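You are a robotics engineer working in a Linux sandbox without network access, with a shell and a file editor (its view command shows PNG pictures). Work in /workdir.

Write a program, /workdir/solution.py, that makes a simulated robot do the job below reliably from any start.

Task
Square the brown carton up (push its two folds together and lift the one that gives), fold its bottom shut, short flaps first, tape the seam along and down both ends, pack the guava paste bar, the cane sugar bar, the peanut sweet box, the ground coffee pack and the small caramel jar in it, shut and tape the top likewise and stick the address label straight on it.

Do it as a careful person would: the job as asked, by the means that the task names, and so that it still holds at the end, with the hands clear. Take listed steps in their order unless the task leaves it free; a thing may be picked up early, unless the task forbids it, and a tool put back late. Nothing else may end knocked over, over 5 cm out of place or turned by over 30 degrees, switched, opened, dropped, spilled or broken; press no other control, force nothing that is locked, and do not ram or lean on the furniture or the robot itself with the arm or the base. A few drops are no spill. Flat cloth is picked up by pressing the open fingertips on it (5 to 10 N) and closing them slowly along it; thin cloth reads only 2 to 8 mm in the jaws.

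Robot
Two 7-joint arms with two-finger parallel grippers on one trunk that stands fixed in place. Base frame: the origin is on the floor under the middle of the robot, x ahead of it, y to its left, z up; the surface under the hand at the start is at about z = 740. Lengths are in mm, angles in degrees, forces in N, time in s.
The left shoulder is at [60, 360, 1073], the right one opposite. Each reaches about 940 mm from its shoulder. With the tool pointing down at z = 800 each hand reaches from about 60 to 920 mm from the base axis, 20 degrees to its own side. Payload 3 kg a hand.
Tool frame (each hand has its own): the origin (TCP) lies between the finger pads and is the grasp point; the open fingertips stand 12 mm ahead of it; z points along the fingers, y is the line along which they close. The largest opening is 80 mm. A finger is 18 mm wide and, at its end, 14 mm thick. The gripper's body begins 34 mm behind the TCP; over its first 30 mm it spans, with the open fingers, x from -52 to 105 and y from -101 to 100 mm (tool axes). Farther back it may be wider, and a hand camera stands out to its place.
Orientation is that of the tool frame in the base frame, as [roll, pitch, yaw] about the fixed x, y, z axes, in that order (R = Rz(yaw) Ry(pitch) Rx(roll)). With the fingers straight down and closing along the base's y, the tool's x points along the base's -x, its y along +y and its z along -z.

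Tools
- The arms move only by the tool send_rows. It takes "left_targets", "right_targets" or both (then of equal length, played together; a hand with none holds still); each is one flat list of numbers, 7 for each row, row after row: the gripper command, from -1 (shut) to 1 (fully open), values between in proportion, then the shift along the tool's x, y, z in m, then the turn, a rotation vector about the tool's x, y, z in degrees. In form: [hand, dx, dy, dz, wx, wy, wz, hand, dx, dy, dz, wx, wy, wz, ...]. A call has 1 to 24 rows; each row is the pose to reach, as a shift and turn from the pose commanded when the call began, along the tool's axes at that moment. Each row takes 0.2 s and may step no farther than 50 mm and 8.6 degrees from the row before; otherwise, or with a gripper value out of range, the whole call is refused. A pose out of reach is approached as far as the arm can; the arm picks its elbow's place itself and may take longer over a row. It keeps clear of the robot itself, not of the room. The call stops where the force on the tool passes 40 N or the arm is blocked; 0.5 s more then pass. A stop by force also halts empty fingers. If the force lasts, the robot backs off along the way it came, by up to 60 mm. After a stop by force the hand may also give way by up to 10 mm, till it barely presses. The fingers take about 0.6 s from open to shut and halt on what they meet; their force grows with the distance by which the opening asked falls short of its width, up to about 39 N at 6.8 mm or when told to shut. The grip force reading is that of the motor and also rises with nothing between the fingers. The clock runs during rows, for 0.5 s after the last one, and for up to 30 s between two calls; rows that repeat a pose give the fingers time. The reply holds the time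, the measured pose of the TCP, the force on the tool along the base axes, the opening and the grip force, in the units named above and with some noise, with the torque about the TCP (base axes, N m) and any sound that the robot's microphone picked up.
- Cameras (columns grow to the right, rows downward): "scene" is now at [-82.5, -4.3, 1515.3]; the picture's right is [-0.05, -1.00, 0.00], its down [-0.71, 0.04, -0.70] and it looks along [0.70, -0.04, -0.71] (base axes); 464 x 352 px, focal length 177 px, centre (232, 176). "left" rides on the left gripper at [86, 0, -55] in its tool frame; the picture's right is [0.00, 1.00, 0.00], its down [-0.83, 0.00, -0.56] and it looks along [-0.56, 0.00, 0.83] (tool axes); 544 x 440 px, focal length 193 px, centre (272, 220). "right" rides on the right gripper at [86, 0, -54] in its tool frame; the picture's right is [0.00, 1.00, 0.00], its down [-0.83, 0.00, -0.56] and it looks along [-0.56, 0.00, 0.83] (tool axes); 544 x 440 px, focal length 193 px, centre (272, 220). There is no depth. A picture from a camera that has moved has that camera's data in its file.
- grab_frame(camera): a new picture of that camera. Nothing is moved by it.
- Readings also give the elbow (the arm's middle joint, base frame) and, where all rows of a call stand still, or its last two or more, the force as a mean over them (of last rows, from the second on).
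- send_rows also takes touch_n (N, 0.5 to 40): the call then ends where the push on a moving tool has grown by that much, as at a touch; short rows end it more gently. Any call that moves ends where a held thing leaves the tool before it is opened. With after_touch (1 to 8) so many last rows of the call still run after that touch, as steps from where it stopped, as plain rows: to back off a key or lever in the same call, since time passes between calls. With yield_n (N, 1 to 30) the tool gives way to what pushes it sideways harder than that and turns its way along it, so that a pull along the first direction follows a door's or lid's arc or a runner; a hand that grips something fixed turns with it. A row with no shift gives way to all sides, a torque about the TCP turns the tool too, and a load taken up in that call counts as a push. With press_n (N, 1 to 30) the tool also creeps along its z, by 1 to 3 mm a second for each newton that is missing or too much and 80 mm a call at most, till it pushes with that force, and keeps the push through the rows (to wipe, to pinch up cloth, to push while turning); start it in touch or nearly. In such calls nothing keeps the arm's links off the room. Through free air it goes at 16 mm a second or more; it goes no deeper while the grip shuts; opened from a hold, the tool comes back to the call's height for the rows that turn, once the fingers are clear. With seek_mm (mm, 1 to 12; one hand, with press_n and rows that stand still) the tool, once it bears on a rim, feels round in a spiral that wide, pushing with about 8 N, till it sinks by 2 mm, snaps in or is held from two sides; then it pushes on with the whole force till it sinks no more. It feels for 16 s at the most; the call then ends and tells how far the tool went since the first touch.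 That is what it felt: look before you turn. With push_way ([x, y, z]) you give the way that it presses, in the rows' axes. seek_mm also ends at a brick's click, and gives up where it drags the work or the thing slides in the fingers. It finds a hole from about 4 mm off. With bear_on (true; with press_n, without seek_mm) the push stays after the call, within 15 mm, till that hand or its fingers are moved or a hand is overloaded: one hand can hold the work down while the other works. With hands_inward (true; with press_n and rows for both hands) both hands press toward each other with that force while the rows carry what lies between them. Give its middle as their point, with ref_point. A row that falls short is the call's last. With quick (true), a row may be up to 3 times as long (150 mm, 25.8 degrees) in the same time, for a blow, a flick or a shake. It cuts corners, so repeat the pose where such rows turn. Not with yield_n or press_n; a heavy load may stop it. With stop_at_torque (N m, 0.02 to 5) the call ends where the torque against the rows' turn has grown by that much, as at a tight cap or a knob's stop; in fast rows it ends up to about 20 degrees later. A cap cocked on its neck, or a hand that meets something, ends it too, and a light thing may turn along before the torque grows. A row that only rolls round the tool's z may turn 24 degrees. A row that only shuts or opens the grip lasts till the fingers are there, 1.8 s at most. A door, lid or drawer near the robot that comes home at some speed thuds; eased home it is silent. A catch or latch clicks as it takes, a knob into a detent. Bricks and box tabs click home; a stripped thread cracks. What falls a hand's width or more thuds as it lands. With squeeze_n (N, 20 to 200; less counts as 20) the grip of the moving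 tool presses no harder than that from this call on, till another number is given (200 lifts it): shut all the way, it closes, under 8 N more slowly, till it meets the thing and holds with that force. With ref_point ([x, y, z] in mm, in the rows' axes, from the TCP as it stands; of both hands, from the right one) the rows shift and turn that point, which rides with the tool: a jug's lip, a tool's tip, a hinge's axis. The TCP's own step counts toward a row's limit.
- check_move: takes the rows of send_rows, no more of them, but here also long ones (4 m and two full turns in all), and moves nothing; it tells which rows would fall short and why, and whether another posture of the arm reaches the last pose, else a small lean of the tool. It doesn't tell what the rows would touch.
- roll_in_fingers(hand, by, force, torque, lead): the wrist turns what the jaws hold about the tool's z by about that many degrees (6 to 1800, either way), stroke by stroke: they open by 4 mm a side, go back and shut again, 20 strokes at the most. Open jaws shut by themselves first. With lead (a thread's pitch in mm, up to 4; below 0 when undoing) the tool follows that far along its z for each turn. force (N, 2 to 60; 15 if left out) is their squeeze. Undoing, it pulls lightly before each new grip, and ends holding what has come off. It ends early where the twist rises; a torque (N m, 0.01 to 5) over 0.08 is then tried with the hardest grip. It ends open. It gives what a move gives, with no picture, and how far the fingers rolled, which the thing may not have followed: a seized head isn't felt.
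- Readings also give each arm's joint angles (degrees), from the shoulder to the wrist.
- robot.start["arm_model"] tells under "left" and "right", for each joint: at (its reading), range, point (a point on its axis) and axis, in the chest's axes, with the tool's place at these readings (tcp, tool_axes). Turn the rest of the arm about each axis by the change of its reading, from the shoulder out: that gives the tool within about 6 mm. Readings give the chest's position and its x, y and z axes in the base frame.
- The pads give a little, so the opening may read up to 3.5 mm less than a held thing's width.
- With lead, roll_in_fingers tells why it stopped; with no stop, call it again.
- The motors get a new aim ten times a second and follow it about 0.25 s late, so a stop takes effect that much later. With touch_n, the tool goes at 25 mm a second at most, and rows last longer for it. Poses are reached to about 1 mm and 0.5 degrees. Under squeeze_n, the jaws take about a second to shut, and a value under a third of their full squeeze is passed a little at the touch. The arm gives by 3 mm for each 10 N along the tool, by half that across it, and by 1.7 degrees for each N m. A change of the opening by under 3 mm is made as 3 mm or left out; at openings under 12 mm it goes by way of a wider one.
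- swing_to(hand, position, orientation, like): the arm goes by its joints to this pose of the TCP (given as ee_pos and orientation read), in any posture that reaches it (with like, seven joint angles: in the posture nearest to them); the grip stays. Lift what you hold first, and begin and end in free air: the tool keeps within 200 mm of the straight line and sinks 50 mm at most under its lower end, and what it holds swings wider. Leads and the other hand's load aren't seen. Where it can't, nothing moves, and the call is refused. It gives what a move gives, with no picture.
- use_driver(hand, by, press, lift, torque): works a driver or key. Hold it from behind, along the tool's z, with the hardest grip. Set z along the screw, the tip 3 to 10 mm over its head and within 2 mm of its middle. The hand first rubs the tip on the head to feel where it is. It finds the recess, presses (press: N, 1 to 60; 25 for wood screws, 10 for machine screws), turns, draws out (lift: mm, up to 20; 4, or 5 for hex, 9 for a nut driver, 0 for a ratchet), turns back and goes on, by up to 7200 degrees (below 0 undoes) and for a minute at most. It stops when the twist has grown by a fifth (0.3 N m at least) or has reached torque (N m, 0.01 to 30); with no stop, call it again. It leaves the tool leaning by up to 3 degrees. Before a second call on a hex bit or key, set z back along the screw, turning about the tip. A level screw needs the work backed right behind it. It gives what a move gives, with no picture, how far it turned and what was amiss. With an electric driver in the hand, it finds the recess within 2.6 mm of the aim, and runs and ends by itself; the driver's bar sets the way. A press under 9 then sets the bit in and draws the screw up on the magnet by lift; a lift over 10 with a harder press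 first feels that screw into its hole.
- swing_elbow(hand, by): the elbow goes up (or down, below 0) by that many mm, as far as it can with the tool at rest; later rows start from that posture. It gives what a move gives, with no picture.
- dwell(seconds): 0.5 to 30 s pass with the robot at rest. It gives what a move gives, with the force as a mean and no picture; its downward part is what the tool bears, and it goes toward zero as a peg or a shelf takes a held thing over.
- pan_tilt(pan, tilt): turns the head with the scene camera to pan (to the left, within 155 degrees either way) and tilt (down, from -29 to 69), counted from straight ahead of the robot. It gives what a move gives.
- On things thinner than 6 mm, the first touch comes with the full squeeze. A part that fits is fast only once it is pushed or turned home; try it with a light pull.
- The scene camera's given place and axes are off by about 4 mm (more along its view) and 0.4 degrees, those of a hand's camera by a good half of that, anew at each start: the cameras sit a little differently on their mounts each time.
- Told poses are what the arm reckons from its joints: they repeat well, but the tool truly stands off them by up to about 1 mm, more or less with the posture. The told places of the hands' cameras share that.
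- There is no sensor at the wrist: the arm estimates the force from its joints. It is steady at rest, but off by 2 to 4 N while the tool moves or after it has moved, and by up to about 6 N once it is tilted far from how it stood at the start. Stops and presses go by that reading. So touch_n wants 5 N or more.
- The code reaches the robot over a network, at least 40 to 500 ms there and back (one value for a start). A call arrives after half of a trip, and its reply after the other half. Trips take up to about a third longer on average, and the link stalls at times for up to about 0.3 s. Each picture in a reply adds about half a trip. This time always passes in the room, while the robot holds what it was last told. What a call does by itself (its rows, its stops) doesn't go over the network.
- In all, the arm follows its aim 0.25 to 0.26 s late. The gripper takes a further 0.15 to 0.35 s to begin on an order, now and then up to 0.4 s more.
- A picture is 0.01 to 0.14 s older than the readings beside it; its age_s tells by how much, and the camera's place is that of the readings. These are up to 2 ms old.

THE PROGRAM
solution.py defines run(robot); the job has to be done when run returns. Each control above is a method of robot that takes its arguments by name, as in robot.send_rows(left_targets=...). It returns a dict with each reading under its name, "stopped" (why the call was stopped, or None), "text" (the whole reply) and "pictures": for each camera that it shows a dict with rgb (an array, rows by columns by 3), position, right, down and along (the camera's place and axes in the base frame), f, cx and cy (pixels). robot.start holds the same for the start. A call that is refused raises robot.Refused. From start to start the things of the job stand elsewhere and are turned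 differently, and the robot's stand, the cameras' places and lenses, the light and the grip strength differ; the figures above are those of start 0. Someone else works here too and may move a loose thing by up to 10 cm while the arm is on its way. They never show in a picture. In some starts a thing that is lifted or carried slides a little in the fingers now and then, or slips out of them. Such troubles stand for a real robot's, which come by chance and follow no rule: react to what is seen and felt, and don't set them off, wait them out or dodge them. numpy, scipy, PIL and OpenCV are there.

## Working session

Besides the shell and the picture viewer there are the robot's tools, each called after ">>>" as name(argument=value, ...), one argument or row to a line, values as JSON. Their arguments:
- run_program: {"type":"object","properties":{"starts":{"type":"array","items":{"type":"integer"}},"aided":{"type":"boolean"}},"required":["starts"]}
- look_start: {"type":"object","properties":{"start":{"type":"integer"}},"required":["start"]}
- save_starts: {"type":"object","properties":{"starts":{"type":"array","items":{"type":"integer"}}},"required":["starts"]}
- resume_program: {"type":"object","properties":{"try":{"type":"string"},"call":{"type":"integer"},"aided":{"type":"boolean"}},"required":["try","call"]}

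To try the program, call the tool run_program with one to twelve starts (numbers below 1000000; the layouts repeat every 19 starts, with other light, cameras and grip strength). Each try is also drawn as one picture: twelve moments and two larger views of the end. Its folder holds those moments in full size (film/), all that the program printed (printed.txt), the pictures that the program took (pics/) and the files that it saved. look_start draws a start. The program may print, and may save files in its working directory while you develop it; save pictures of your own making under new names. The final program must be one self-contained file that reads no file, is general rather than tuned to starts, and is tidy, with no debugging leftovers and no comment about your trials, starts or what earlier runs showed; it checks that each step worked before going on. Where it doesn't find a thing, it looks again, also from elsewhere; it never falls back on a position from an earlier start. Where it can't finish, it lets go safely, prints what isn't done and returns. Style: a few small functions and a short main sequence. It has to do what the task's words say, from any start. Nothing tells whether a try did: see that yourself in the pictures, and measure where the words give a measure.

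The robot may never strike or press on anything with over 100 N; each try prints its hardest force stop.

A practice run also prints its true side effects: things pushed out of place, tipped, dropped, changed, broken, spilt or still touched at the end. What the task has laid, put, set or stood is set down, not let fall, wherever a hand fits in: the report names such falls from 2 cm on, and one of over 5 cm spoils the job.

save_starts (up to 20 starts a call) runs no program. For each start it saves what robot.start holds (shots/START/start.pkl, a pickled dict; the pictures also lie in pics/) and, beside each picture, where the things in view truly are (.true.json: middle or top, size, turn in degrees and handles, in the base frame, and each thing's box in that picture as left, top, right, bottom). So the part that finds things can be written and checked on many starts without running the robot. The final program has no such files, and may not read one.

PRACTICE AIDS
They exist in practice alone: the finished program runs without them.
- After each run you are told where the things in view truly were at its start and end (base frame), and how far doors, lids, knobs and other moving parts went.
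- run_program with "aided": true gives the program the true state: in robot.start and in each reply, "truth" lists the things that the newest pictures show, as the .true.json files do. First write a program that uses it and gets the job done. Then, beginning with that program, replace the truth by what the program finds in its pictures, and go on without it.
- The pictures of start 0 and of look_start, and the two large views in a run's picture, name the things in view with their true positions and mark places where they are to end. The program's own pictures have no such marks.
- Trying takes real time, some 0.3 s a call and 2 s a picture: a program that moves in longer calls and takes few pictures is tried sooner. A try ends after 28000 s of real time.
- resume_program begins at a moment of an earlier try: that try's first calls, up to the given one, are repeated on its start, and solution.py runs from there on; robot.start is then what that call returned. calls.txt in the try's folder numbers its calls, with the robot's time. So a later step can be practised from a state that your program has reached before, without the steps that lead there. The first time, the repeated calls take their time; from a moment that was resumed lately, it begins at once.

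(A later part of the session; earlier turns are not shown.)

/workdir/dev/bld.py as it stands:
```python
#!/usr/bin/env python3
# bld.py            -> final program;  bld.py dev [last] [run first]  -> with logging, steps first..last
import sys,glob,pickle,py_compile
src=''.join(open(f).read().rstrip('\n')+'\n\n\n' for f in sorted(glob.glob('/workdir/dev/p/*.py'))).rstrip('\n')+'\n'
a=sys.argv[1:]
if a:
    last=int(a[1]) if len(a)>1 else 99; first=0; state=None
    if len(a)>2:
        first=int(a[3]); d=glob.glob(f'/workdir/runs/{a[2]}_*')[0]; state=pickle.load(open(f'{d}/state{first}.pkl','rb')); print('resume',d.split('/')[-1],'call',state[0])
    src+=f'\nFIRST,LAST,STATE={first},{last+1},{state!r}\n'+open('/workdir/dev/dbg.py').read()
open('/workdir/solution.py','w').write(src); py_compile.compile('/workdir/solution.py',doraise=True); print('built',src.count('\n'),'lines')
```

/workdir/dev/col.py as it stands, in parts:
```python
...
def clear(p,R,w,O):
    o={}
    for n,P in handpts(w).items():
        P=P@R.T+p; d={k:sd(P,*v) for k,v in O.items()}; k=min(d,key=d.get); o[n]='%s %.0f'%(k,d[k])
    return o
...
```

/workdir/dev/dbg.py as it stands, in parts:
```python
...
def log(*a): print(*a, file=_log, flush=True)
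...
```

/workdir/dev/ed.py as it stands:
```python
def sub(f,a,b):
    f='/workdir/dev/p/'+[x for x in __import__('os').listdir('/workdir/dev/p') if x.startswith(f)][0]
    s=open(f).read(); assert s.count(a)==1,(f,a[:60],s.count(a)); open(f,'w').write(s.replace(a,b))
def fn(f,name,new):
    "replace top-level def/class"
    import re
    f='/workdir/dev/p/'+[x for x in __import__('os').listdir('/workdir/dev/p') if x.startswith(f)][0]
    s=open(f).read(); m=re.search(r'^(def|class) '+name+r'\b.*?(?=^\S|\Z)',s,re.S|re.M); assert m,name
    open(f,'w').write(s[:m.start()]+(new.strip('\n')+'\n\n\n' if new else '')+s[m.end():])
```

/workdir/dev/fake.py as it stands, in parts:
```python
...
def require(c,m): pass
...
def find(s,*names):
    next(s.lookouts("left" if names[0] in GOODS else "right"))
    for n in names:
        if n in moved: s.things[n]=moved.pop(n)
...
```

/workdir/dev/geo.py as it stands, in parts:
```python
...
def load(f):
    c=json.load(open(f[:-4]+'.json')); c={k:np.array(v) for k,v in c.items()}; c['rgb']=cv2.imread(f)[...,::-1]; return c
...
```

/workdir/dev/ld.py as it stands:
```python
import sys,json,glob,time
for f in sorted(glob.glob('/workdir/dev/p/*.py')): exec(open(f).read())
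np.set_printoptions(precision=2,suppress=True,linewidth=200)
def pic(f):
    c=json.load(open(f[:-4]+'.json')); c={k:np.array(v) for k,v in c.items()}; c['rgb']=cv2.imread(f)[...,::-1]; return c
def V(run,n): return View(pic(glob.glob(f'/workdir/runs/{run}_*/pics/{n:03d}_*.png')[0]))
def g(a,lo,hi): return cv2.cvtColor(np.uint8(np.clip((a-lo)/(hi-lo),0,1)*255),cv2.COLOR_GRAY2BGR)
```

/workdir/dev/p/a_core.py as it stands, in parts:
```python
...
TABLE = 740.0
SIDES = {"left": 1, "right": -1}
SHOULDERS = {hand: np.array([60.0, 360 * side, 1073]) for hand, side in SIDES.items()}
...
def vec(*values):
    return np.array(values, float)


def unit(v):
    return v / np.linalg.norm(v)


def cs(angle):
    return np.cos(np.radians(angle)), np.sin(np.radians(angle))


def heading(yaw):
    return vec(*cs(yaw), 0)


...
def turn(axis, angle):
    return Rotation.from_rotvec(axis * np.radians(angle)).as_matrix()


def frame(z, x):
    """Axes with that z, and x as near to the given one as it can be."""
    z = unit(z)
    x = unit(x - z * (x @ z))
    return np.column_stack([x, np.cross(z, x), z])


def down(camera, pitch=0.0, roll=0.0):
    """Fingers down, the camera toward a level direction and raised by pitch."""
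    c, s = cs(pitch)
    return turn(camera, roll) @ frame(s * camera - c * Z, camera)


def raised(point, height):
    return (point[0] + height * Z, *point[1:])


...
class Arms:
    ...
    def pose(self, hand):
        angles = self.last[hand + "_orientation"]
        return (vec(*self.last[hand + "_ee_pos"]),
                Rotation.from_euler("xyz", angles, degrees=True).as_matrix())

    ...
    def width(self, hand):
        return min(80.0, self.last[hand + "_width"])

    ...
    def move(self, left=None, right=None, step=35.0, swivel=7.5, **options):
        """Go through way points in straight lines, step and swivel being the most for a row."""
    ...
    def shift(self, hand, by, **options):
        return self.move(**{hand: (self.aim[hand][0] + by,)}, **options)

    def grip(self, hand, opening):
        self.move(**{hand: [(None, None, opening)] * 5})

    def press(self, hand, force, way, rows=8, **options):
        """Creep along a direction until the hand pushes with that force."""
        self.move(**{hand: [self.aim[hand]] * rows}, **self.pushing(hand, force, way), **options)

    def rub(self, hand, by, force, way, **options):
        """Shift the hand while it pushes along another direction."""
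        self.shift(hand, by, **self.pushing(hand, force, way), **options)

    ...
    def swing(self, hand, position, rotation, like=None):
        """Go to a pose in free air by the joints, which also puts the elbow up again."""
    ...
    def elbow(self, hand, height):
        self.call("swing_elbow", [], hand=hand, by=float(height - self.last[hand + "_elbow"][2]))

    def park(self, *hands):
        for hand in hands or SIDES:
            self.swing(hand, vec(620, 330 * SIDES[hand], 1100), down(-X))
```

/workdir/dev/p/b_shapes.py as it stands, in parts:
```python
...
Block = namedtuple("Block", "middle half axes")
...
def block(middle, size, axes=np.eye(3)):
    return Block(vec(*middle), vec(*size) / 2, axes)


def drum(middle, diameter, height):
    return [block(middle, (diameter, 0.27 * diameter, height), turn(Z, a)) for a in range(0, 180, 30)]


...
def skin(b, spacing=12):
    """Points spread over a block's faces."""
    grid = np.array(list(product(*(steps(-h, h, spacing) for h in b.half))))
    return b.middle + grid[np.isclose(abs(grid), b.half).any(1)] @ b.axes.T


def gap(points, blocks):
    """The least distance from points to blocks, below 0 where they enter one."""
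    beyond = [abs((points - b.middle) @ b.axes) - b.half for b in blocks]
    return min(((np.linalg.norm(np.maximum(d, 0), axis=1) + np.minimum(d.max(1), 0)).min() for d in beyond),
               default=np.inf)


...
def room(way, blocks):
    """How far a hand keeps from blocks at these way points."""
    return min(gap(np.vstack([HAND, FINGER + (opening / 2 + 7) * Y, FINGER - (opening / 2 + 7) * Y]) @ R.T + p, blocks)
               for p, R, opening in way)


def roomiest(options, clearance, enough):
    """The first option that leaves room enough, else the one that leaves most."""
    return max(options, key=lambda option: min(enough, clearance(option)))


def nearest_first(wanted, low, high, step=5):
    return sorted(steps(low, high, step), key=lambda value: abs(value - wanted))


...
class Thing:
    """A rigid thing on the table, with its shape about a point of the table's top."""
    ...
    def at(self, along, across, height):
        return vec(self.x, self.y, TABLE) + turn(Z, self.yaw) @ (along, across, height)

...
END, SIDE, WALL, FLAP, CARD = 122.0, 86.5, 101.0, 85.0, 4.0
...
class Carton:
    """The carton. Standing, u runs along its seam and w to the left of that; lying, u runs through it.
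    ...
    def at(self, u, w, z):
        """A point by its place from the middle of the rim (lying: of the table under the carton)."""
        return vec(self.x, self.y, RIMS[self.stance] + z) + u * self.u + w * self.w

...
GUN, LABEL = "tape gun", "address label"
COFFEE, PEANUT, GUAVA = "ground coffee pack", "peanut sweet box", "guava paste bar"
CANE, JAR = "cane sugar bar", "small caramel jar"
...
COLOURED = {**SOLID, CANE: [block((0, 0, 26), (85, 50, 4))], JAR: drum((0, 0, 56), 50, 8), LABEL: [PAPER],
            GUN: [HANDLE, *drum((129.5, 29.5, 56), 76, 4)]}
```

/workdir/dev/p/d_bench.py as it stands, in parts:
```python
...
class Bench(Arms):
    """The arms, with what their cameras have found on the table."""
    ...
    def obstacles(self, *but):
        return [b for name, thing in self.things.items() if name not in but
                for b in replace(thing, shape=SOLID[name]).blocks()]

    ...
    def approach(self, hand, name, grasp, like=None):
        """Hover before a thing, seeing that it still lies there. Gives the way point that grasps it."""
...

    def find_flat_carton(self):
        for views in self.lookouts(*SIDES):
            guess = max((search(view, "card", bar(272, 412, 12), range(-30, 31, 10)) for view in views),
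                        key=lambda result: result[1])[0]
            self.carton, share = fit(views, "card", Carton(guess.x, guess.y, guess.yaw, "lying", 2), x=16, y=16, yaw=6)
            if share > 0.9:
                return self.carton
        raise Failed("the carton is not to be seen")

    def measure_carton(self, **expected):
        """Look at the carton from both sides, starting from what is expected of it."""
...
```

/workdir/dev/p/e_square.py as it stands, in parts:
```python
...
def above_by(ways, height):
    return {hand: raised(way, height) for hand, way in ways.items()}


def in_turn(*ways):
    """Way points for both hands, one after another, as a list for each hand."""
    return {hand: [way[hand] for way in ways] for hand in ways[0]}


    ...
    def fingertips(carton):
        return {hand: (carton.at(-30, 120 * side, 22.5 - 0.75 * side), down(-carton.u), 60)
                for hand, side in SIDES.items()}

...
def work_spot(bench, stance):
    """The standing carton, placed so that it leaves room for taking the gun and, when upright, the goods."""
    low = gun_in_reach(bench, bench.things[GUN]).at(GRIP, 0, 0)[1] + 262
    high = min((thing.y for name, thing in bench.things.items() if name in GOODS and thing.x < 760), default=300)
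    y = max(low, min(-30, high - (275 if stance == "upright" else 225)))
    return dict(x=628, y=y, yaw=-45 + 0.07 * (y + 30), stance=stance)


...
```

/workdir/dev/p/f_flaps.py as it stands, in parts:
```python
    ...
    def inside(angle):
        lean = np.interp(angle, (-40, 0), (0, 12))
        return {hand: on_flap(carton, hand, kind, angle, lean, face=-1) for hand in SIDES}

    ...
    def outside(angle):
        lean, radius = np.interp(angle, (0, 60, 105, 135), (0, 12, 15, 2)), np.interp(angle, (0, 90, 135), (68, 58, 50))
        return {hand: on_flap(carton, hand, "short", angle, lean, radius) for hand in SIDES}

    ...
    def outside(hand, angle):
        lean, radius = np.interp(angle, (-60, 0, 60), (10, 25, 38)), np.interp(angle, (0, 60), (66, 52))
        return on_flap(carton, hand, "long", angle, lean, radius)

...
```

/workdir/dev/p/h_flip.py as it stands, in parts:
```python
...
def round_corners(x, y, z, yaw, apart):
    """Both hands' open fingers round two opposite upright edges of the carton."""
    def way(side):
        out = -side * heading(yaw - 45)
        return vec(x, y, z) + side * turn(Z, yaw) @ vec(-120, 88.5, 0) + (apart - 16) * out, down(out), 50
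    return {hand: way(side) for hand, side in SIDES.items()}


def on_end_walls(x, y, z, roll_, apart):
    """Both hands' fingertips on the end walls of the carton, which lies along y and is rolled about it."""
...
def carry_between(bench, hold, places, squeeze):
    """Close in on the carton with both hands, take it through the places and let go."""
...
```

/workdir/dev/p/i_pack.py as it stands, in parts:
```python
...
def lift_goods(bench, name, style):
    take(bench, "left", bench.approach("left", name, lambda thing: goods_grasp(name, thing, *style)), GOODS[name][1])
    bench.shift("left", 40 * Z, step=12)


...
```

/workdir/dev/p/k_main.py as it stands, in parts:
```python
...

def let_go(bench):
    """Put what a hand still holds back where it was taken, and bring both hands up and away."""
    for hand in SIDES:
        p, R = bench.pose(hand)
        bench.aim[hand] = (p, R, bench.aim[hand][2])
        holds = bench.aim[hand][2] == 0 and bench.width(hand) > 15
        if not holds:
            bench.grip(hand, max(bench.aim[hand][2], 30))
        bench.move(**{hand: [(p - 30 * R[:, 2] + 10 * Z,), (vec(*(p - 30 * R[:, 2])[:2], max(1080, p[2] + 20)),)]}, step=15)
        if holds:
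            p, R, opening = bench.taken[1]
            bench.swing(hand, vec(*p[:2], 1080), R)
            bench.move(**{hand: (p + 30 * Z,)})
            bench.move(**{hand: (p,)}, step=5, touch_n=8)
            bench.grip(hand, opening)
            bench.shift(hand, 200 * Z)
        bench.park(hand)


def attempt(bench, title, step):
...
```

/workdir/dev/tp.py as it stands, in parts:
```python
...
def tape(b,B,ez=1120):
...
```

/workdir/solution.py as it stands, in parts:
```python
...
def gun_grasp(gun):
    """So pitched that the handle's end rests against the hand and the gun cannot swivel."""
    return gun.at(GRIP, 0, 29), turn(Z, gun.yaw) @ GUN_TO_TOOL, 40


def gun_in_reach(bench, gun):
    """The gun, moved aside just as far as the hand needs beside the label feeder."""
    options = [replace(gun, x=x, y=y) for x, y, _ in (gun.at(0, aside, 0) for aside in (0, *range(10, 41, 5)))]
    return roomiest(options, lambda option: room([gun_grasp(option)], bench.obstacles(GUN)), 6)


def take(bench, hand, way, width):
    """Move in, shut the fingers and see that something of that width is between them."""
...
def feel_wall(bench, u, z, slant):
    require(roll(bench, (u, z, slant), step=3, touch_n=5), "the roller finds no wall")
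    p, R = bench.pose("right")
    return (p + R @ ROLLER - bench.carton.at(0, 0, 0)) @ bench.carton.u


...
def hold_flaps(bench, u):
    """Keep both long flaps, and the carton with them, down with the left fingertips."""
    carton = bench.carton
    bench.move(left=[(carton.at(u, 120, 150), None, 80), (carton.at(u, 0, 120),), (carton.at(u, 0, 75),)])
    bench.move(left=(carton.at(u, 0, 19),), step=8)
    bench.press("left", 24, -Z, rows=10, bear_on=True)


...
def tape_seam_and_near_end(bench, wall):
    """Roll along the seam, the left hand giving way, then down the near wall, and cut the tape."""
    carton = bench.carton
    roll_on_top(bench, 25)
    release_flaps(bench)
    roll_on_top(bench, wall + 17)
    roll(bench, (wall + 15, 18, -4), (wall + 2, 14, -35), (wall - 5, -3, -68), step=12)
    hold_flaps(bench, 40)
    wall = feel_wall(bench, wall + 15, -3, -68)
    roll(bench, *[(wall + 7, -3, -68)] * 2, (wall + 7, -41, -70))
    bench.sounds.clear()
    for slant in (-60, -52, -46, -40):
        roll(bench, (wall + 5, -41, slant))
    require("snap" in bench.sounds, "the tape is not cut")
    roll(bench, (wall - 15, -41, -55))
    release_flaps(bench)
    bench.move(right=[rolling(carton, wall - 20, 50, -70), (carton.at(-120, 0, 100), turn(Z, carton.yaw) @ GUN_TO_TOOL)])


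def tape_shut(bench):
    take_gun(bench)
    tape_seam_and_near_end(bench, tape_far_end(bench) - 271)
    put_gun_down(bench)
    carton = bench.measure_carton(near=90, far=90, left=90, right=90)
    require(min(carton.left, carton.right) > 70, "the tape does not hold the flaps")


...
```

```bash
cd /workdir/dev; python3 - <<'E'
from ed import sub,fn
sub('e','yaw=-45 + 0.07 * (y + 30)','yaw=np.interp(y, (-120, -30, 70), (-43, -45, -39))')
sub('f','''    bench.move(**in_turn(*map(inside, (-80, -60, -40)), above_by(inside(-40), 130)))''',
'''    clear = {hand: (p + vec(-40, 0, 125),) for hand, (p, _, _) in inside(-40).items()}
    bench.move(**in_turn(*map(inside, (-80, -60, -40)), clear))''')
sub('f','''    bench.move(**{hand: [*(outside(hand, angle) for angle in range(80, 10, -10)), (carton.at(0, 150 * side, 170),)]
                  for hand, side in SIDES.items()})''','''    bench.move(**{hand: [*(outside(hand, angle) for angle in range(80, 10, -10)),
                         (carton.at(-30, 130 * side, 170), down(side * carton.w))] for hand, side in SIDES.items()})''')
sub('b','''block((88, 0, -63), (33, 20, 43)), block((0, 0, -180), (90, 90, 140)))])''','''block((88, 0, -63), (33, 20, 43)), block((0, 0, -165), (90, 90, 110)), block((0, 0, -275), (130, 130, 110)))])''')
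fn('h','turn_over','''
def turn_over(bench):
    carton = bench.carton
    x, y = roomiest([(x, y) for x in (630, 612) for y in nearest_first(-20, -130, 130, 10)], lambda spot: room(
        [*on_end_walls(*spot, 848, 0, 25).values(), *on_end_walls(*spot, 821, 180, 18).values()], bench.obstacles()), 6)
    for hand, (p, R, _) in round_corners(carton.x, carton.y, 1030, carton.yaw, 18).items():
        bench.swing(hand, p, R)
    bench.move(**round_corners(carton.x, carton.y, 990, carton.yaw, 18))
    carry_between(bench, round_corners, [(carton.x, carton.y, 917, carton.yaw), (x, y, 917, -90)], 1)
    bench.move(**on_end_walls(x, y, 1020, 0, 25))
    carry_between(bench, on_end_walls, [(x, y, z, roll_) for z, roll_ in (
        (848, 0), (950, 0), (950, 90), (950, 180), (840, 180), (821, 180))], 6)
    bench.carton = Carton(x, y, -90, "upright")
    bench.measure_carton()
''')
E
cat > t7.py <<'E'
exec(open("ld.py").read())
L=json.load(open('lay.json')); NAMES=dict(guava=GUAVA,cane=CANE,peanut=PEANUT,coffee=COFFEE,jar=JAR,label=LABEL,gun=GUN)
class B: obstacles=Bench.obstacles
for k in L:
    b=B(); b.things={NAMES[n]:Thing(*v,COLOURED[NAMES[n]]) for n,v in L[k].items() if n in NAMES}
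    f=lambda spot: room([*on_end_walls(*spot, 848, 0, 25).values(), *on_end_walls(*spot, 821, 180, 18).values()], b.obstacles())
    s=roomiest([(x, y) for x in (630, 612) for y in nearest_first(-20, -130, 130, 10)], f, 6)
    print(k,np.int32(s),round(f(s)),end=' | ')
E
time python3 t7.py; (python3 fake.py 2,14,5,7,15 | grep -v j7 > /tmp/a.txt &  python3 fake.py 6,8,12,3,1,11,13,16,9 | grep -v j7 > /tmp/b.txt; wait; cat /tmp/a.txt /tmp/b.txt | grep -v " 7 carton")
```

```text
0 [630  70] -2 | 1 [612 -60] 2 | 2 [630  70] 7 | 3 [612  50] -1 | 4 [612 -70] -5 | 5 [630  80] 7 | 6 [612  90] 3 | 7 [612 130] -4 | 8 [630 -20] 11 | 9 [612 130] 3 | 10 [630  80] 2 | 11 [630  60] 7 | 12 [ 612 -130] 1 | 13 [ 612 -120] -5 | 14 [630  70] 3 | 15 [630 -90] 14 | 16 [630 110] 6 | 17 [630 130] -2 | 18 [630 110] -4 | 2 2 carton 628 -68 -44
2 8 carton 628 -118 -43
14 2 carton 628 -47 -45
14 8 carton 628 -97 -44
5 2 carton 628 -30 -45
5 8 carton 628 -58 -44
   moved peanut sweet box [760. 320. 770.]
7 2 carton 628 66 -39
7 8 carton 628 66 -39
   moved ground coffee pack [640. 600. 774.]
15 2 carton 628 30 -41
15 8 carton 628 30 -41
6 2 carton 628 -30 -45
6 8 carton 628 -59 -44
   moved ground coffee pack [760. 520. 774.]
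8 2 carton 628 -30 -45
8 8 carton 628 -30 -45
   moved peanut sweet box [760. 520. 770.]
12 2 carton 628 -30 -45
12 8 carton 628 -30 -45
   moved ground coffee pack [760. 480. 774.]
   moved peanut sweet box [760. 440. 770.]
3 2 carton 628 -30 -45
3 8 carton 628 -30 -45
   moved cane sugar bar [760. 240. 764.]
1 2 carton 628 -30 -45
1 8 carton 628 -30 -45
   moved ground coffee pack [760. 400. 774.]
11 2 carton 628 -30 -45
11 8 carton 628 -30 -45
   moved ground coffee pack [760. 600. 774.]
13 2 carton 628 -3 -43
13 8 carton 628 -3 -43
   moved peanut sweet box [760. 400. 770.]
16 2 carton 628 -30 -45
16 8 carton 628 -30 -45
   moved peanut sweet box [760. 400. 770.]
9 2 carton 628 -3 -43
9 8 carton 628 -3 -43
   moved peanut sweet box [760. 480. 770.]
real	0m17.910s
user	0m17.219s
sys	0m0.860s
```

```bash
cd /workdir/dev; python3 - <<'E'
from ed import sub,fn
sub('b','''block((0, 0, -165), (90, 90, 110)), block((0, 0, -275), (130, 130, 110)))])''','''*drum((0, 0, -220), 96, 220)[::2])])''')
E
python3 t7.py
```

```text
0 [612 -50] 6 | 1 [630 -20] 12 | 2 [630  30] 7 | 3 [612 -70] 10 | 4 [612  50] 6 | 5 [630  70] 7 | 6 [630  70] 11 | 7 [612  90] 9 | 8 [630 -20] 11 | 9 [612   0] 6 | 10 [612 -90] 7 | 11 [630 -20] 12 | 12 [630 -20] 9 | 13 [612   0] 6 | 14 [630 -80] 6 | 15 [630 -90] 14 | 16 [630 -20] 6 | 17 [612 -20] 10 | 18 [612 -40] 7 | 
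```

```bash
cd /workdir/dev; python3 - <<'E'
from ed import sub,fn
fn('h','turn_over','''
def turn_over(bench):
    carton = bench.carton

    def clearance(spot):
        hands = [*on_end_walls(*spot, 848, 0, 25).values(), *on_end_walls(*spot, 821, 180, 18).values()]
        footprint = block((*spot, TABLE + 10), (2 * SIDE, 2 * END + 30, 20))
        return min(room(hands, bench.obstacles()), gap(skin(footprint), bench.obstacles()))

    x, y = roomiest([(x, y) for y in nearest_first(carton.y, -130, 130, 10) for x in (630, 612)], clearance, 5)
    for hand, (p, R, _) in round_corners(carton.x, carton.y, 1030, carton.yaw, 18).items():
        bench.swing(hand, p, R)
    bench.move(**round_corners(carton.x, carton.y, 990, carton.yaw, 18))
    carry_between(bench, round_corners, [(carton.x, carton.y, 917, carton.yaw), (x, y, 917, -90)], 1)
    bench.move(**on_end_walls(x, y, 1020, 0, 25))
    carry_between(bench, on_end_walls, [(x, y, z, roll_) for z, roll_ in (
        (848, 0), (950, 0), (950, 90), (950, 180), (840, 180), (821, 180))], 6)
    bench.carton = Carton(x, y, -90, "upright")
    bench.measure_carton()
''')
E
cat > t7.py <<'E'
exec(open("ld.py").read())
L=json.load(open('lay.json')); NAMES=dict(guava=GUAVA,cane=CANE,peanut=PEANUT,coffee=COFFEE,jar=JAR,label=LABEL,gun=GUN)
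class B: obstacles=Bench.obstacles
for k in L:
    b=B(); b.things={NAMES[n]:Thing(*v,COLOURED[NAMES[n]]) for n,v in L[k].items() if n in NAMES}
    c=work_spot(b,'bottom up')
    f=lambda spot: min(room([*on_end_walls(*spot, 848, 0, 25).values(), *on_end_walls(*spot, 821, 180, 18).values()], b.obstacles()), gap(skin(block((*spot, TABLE + 10), (2 * SIDE, 2 * END + 30, 20))), b.obstacles()))
    s=roomiest([(x, y) for y in nearest_first(c['y'], -130, 130, 10) for x in (630, 612)], f, 5)
    g=lambda c: round(gap(skin(Block(vec(c['x'],c['y'],750),vec(124,89,10),turn(Z,c['yaw']))),b.obstacles()))
    print(k,round(c['y']),g(c),np.int32(s),round(f(s)),end=' | ')
E
python3 t7.py
```

```text
0 -30 87 [612 -50] 6 | 1 -30 116 [630 -30] 11 | 2 -68 50 [ 612 -130] 2 | 3 -30 84 [612 -70] 10 | 4 47 83 [612  50] 6 | 5 -30 54 [612  30] 0 | 6 -30 56 [ 612 -110] 1 | 7 66 110 [612  80] 5 | 8 -30 133 [630 -30] 15 | 9 -3 87 [612   0] 6 | 10 -30 83 [612 -80] 5 | 11 -30 125 [630 -30] 11 | 12 -30 99 [630 -30] 8 | 13 -3 87 [612   0] 6 | 14 -47 28 [630 -80] 6 | 15 30 54 [612  80] 6 | 16 -30 114 [630 -30] 11 | 17 -30 107 [612 -30] 9 | 18 -30 107 [612 -40] 7 | 
```

```bash
cd /workdir/dev; cat > p/g_tape.py <<'E'
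# ---------------------------------------------------------------- the tape

GRIP, NOSE = 50.0, 233.0
GUN_TO_TOOL = down(X, 26)


def gun_grasp(gun):
    """So pitched that the handle's end rests against the hand and the gun cannot swivel."""
    return gun.at(GRIP, 0, 29), turn(Z, gun.yaw) @ GUN_TO_TOOL, 40


def gun_in_reach(bench, gun):
    """The gun, moved aside just as far as the hand needs beside the label feeder."""
    options = [replace(gun, x=x, y=y) for x, y, _ in (gun.at(0, aside, 0) for aside in (0, *range(10, 41, 5)))]
    return roomiest(options, lambda option: room([gun_grasp(option)], bench.obstacles(GUN)), 6)


def slide_gun(bench, goal):
    def upright(gun):
        return gun.at(GRIP, 0, 45), down(heading(gun.yaw)), 40

    if np.hypot(goal.x - bench.things[GUN].x, goal.y - bench.things[GUN].y) > 7:
        bench.take("right", bench.approach("right", GUN, upright), 22)
        bench.move(right=raised(upright(goal)[:2], 1), step=8, swivel=2)
        bench.grip("right", 40)
        bench.shift("right", 150 * Z)
        bench.things[GUN] = goal


def take_gun(bench):
    bench.find(GUN)
    bench.gun_place = bench.gun_place or bench.things[GUN]
    slide_gun(bench, gun_in_reach(bench, bench.things[GUN]))
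    bench.take("right", bench.approach("right", GUN, gun_grasp), 22)
    bench.shift("right", 30 * Z, step=8)
    bench.shift("right", 270 * Z)


def put_gun_down(bench):
    gun = gun_in_reach(bench, bench.gun_place)
    p, R, _ = gun_grasp(gun)
    bench.move(right=[(vec(*p[:2], bench.carton.at(0, 0, 70)[2]), R), (p + 30 * Z,)])
    bench.move(right=(p - Z,), step=6)
    bench.grip("right", 40)
    bench.shift("right", 230 * Z)
    bench.things[GUN] = gun


def hold_flaps(bench, u):
    """Keep both long flaps, and the carton with them, down with the left fingertips."""
    carton = bench.carton
    bench.move(left=[(carton.at(u, 120, 150), None, 80), (carton.at(u, 0, 120),), (carton.at(u, 0, 75),)])
    bench.move(left=(carton.at(u, 0, 19),), step=8)
    bench.press("left", 24, -Z, rows=10, bear_on=True)


def release_flaps(bench):
    bench.shift("left", 36 * Z, step=6)
    bench.move(left=[raised(bench.aim["left"], 60), (vec(620, bench.carton.y + 400, 1100),)])


class Roller:
    """Leads the gun's roller to places (u, z, slant). At slant 0 the gun points down, at 90 back along the seam."""

    def __init__(self, bench):
        self.bench, self.carton, self.offset = bench, bench.carton, vec(NOSE - GRIP, -31, 0)

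    def way(self, u, z, slant):
        c, s = cs(slant)
        gun = frame(-self.carton.w, -s * self.carton.u - c * Z)
        return self.carton.at(u, 0, z) - gun @ self.offset, gun @ GUN_TO_TOOL, 0

    def place(self):
        p, R = self.bench.pose("right")
        return p + R @ GUN_TO_TOOL.T @ self.offset - self.carton.at(0, 0, 0)

    def go(self, *places, step=6, **options):
        return self.bench.move(right=[self.way(*place) for place in places], step=step, **options)

    def feel_wall(self, *place):
        require(self.go(place, step=4, touch_n=5), "the roller finds no wall")
        return self.place() @ self.carton.u

    def feel_top(self):
        """Set the roller down on the top, which tells how much farther than thought it stands from the hand."""
        self.bench.press("right", 10, -Z, rows=7)
        farther = self.place()[2] - 15.5
        self.offset[0] += farther
        return farther

    def along_top(self, u):
        self.bench.rub("right", (self.way(u, 0, -4)[0] - self.bench.aim["right"][0]) * (1, 1, 0), 10, -Z, step=10)


def tape_far_end(bench, roller):
    """Roll up the far wall and hop onto the top. Gives where the roller meets that wall."""
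    carton = bench.carton
    p, R, _ = roller.way(175, -36, 60)
    bench.move(right=(vec(780, carton.y - 260, 1130), roller.way(0, 0, 0)[1]))
    bench.swing("right", vec(*p[:2], 1050), R, [5 + carton.yaw, 62, 55, 70, 35, 45, -35])
    hold_flaps(bench, -70)
    roller.go((175, -36, 60), (168, -36, 60), step=20)
    wall = roller.feel_wall(118, -36, 60)
    roller.go(*[(wall - 5.5, -36, 60)] * 2, (wall - 5.5, -18, 65), (wall - 5.5, 1, 68))
    roller.go((wall + 2, 2, 68), (wall + 1, 13, 50), (wall - 7, 22, 25), step=12)
    bench.elbow("right", 1110)
    roller.go((wall - 15, 22, 10), step=12)
    bench.elbow("right", 1110)
    roller.go((wall - 20, 22, -4), (wall - 20, 18, -4), step=12)
    return wall - cs(60)[1] * roller.feel_top()


def tape_seam_and_near_end(bench, roller, wall):
    """Roll along the seam, the left hand giving way, then down the near wall, and cut the tape."""
    roller.along_top(25)
    release_flaps(bench)
    roller.along_top(wall + 17)
    roller.go((wall + 15, 19, -4), (wall - 1, 17, -35), (wall - 9, 6, -58), (wall - 9, -3, -68), step=12)
    hold_flaps(bench, 40)
    wall = roller.feel_wall(wall + 15, -3, -68)
    roller.go(*[(wall + 7, -3, -68)] * 2, (wall + 7, -41, -70))
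    bench.sounds.clear()
    for slant in (-60, -52, -46, -40):
        roller.go((wall + 5, -41, slant))
    require("snap" in bench.sounds, "the tape is not cut")
    roller.go((wall - 15, -41, -55))
    release_flaps(bench)
    bench.move(right=[roller.way(wall - 20, 50, -70), (bench.carton.at(-120, 0, 100), turn(Z, bench.carton.yaw) @ GUN_TO_TOOL)])


def tape_shut(bench):
    bench.swing("left", bench.carton.at(-70, 120, 170), down(-bench.carton.u, -10))
    take_gun(bench)
    roller = Roller(bench)
    tape_seam_and_near_end(bench, roller, tape_far_end(bench, roller) - 2 * END - 27)
    put_gun_down(bench)
    carton = bench.measure_carton(near=90, far=90, left=90, right=90)
    require(min(carton.left, carton.right) > 70, "the tape does not hold the flaps")


def return_gun(bench):
    bench.find(GUN)
    slide_gun(bench, bench.gun_place)
E
python3 - <<'E'
from ed import sub,fn
sub('d','''    def find_flat_carton(self):''','''    def take(self, hand, way, width):
        """Move in, shut the fingers and see that something of that width is between them."""
        p, R, opening = way
        self.move(**{hand: (p - 40 * R[:, 2], R, opening)})
        require(not self.move(**{hand: way}, step=5, touch_n=14), "something is in the way of the fingers")
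        self.grip(hand, 0)
        require(abs(self.width(hand) + 1 - width) < 4, "the fingers have missed")
        self.taken = way

    def find_flat_carton(self):''')
sub('i','''    take(bench, "left", bench.approach(''','''    bench.take("left", bench.approach(''')
fn('k','let_go','''
def let_go(bench):
    """Put what a hand still holds back where it was taken, and bring both hands up and away."""
    for hand in SIDES:
        p, R = bench.pose(hand)
        bench.aim[hand] = (p, R, bench.aim[hand][2])
        holds = bench.aim[hand][2] == 0 and bench.width(hand) > 15
        if not holds:
            bench.grip(hand, max(bench.aim[hand][2], 30))
        top = p - 40 * unit((p - SHOULDERS[hand]) * (1, 1, 0)) * (p[2] > 900)
        bench.move(**{hand: (vec(*top[:2], np.clip(p[2] + 100, 1050, max(1200, p[2]))),)}, step=15)
        if holds:
            p, R, opening = bench.taken
            bench.move(**{hand: [(vec(*p[:2], 1100), R), (p + 30 * Z,)]})
            bench.move(**{hand: (p,)}, step=5, touch_n=8)
            bench.grip(hand, opening)
            bench.shift(hand, 230 * Z)
        bench.park(hand)
''')
E
cat >> dbg.py <<'E'
def _tell(cls, name):
    f = getattr(cls, name)
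    def g(self, *a):
        v = f(self, *a); log(f'FELT {name} {v:.1f}'); return v
    setattr(cls, name, g)
_tell(Roller, 'feel_wall'); _tell(Roller, 'feel_top')
E
python3 fake.py 2,7,0 | grep -v j7; ./bld.py dev
```

```text
2 2 carton 628 -68 -44
2 7 carton 612 -130 -90
2 8 carton 628 -118 -43
7 2 carton 628 66 -39
7 7 carton 612 100 -90
7 8 carton 628 66 -39
   moved ground coffee pack [640. 600. 774.]
0 2 carton 628 -30 -45
0 7 carton 612 60 -90
0 8 carton 628 -30 -45
built 1324 lines
```

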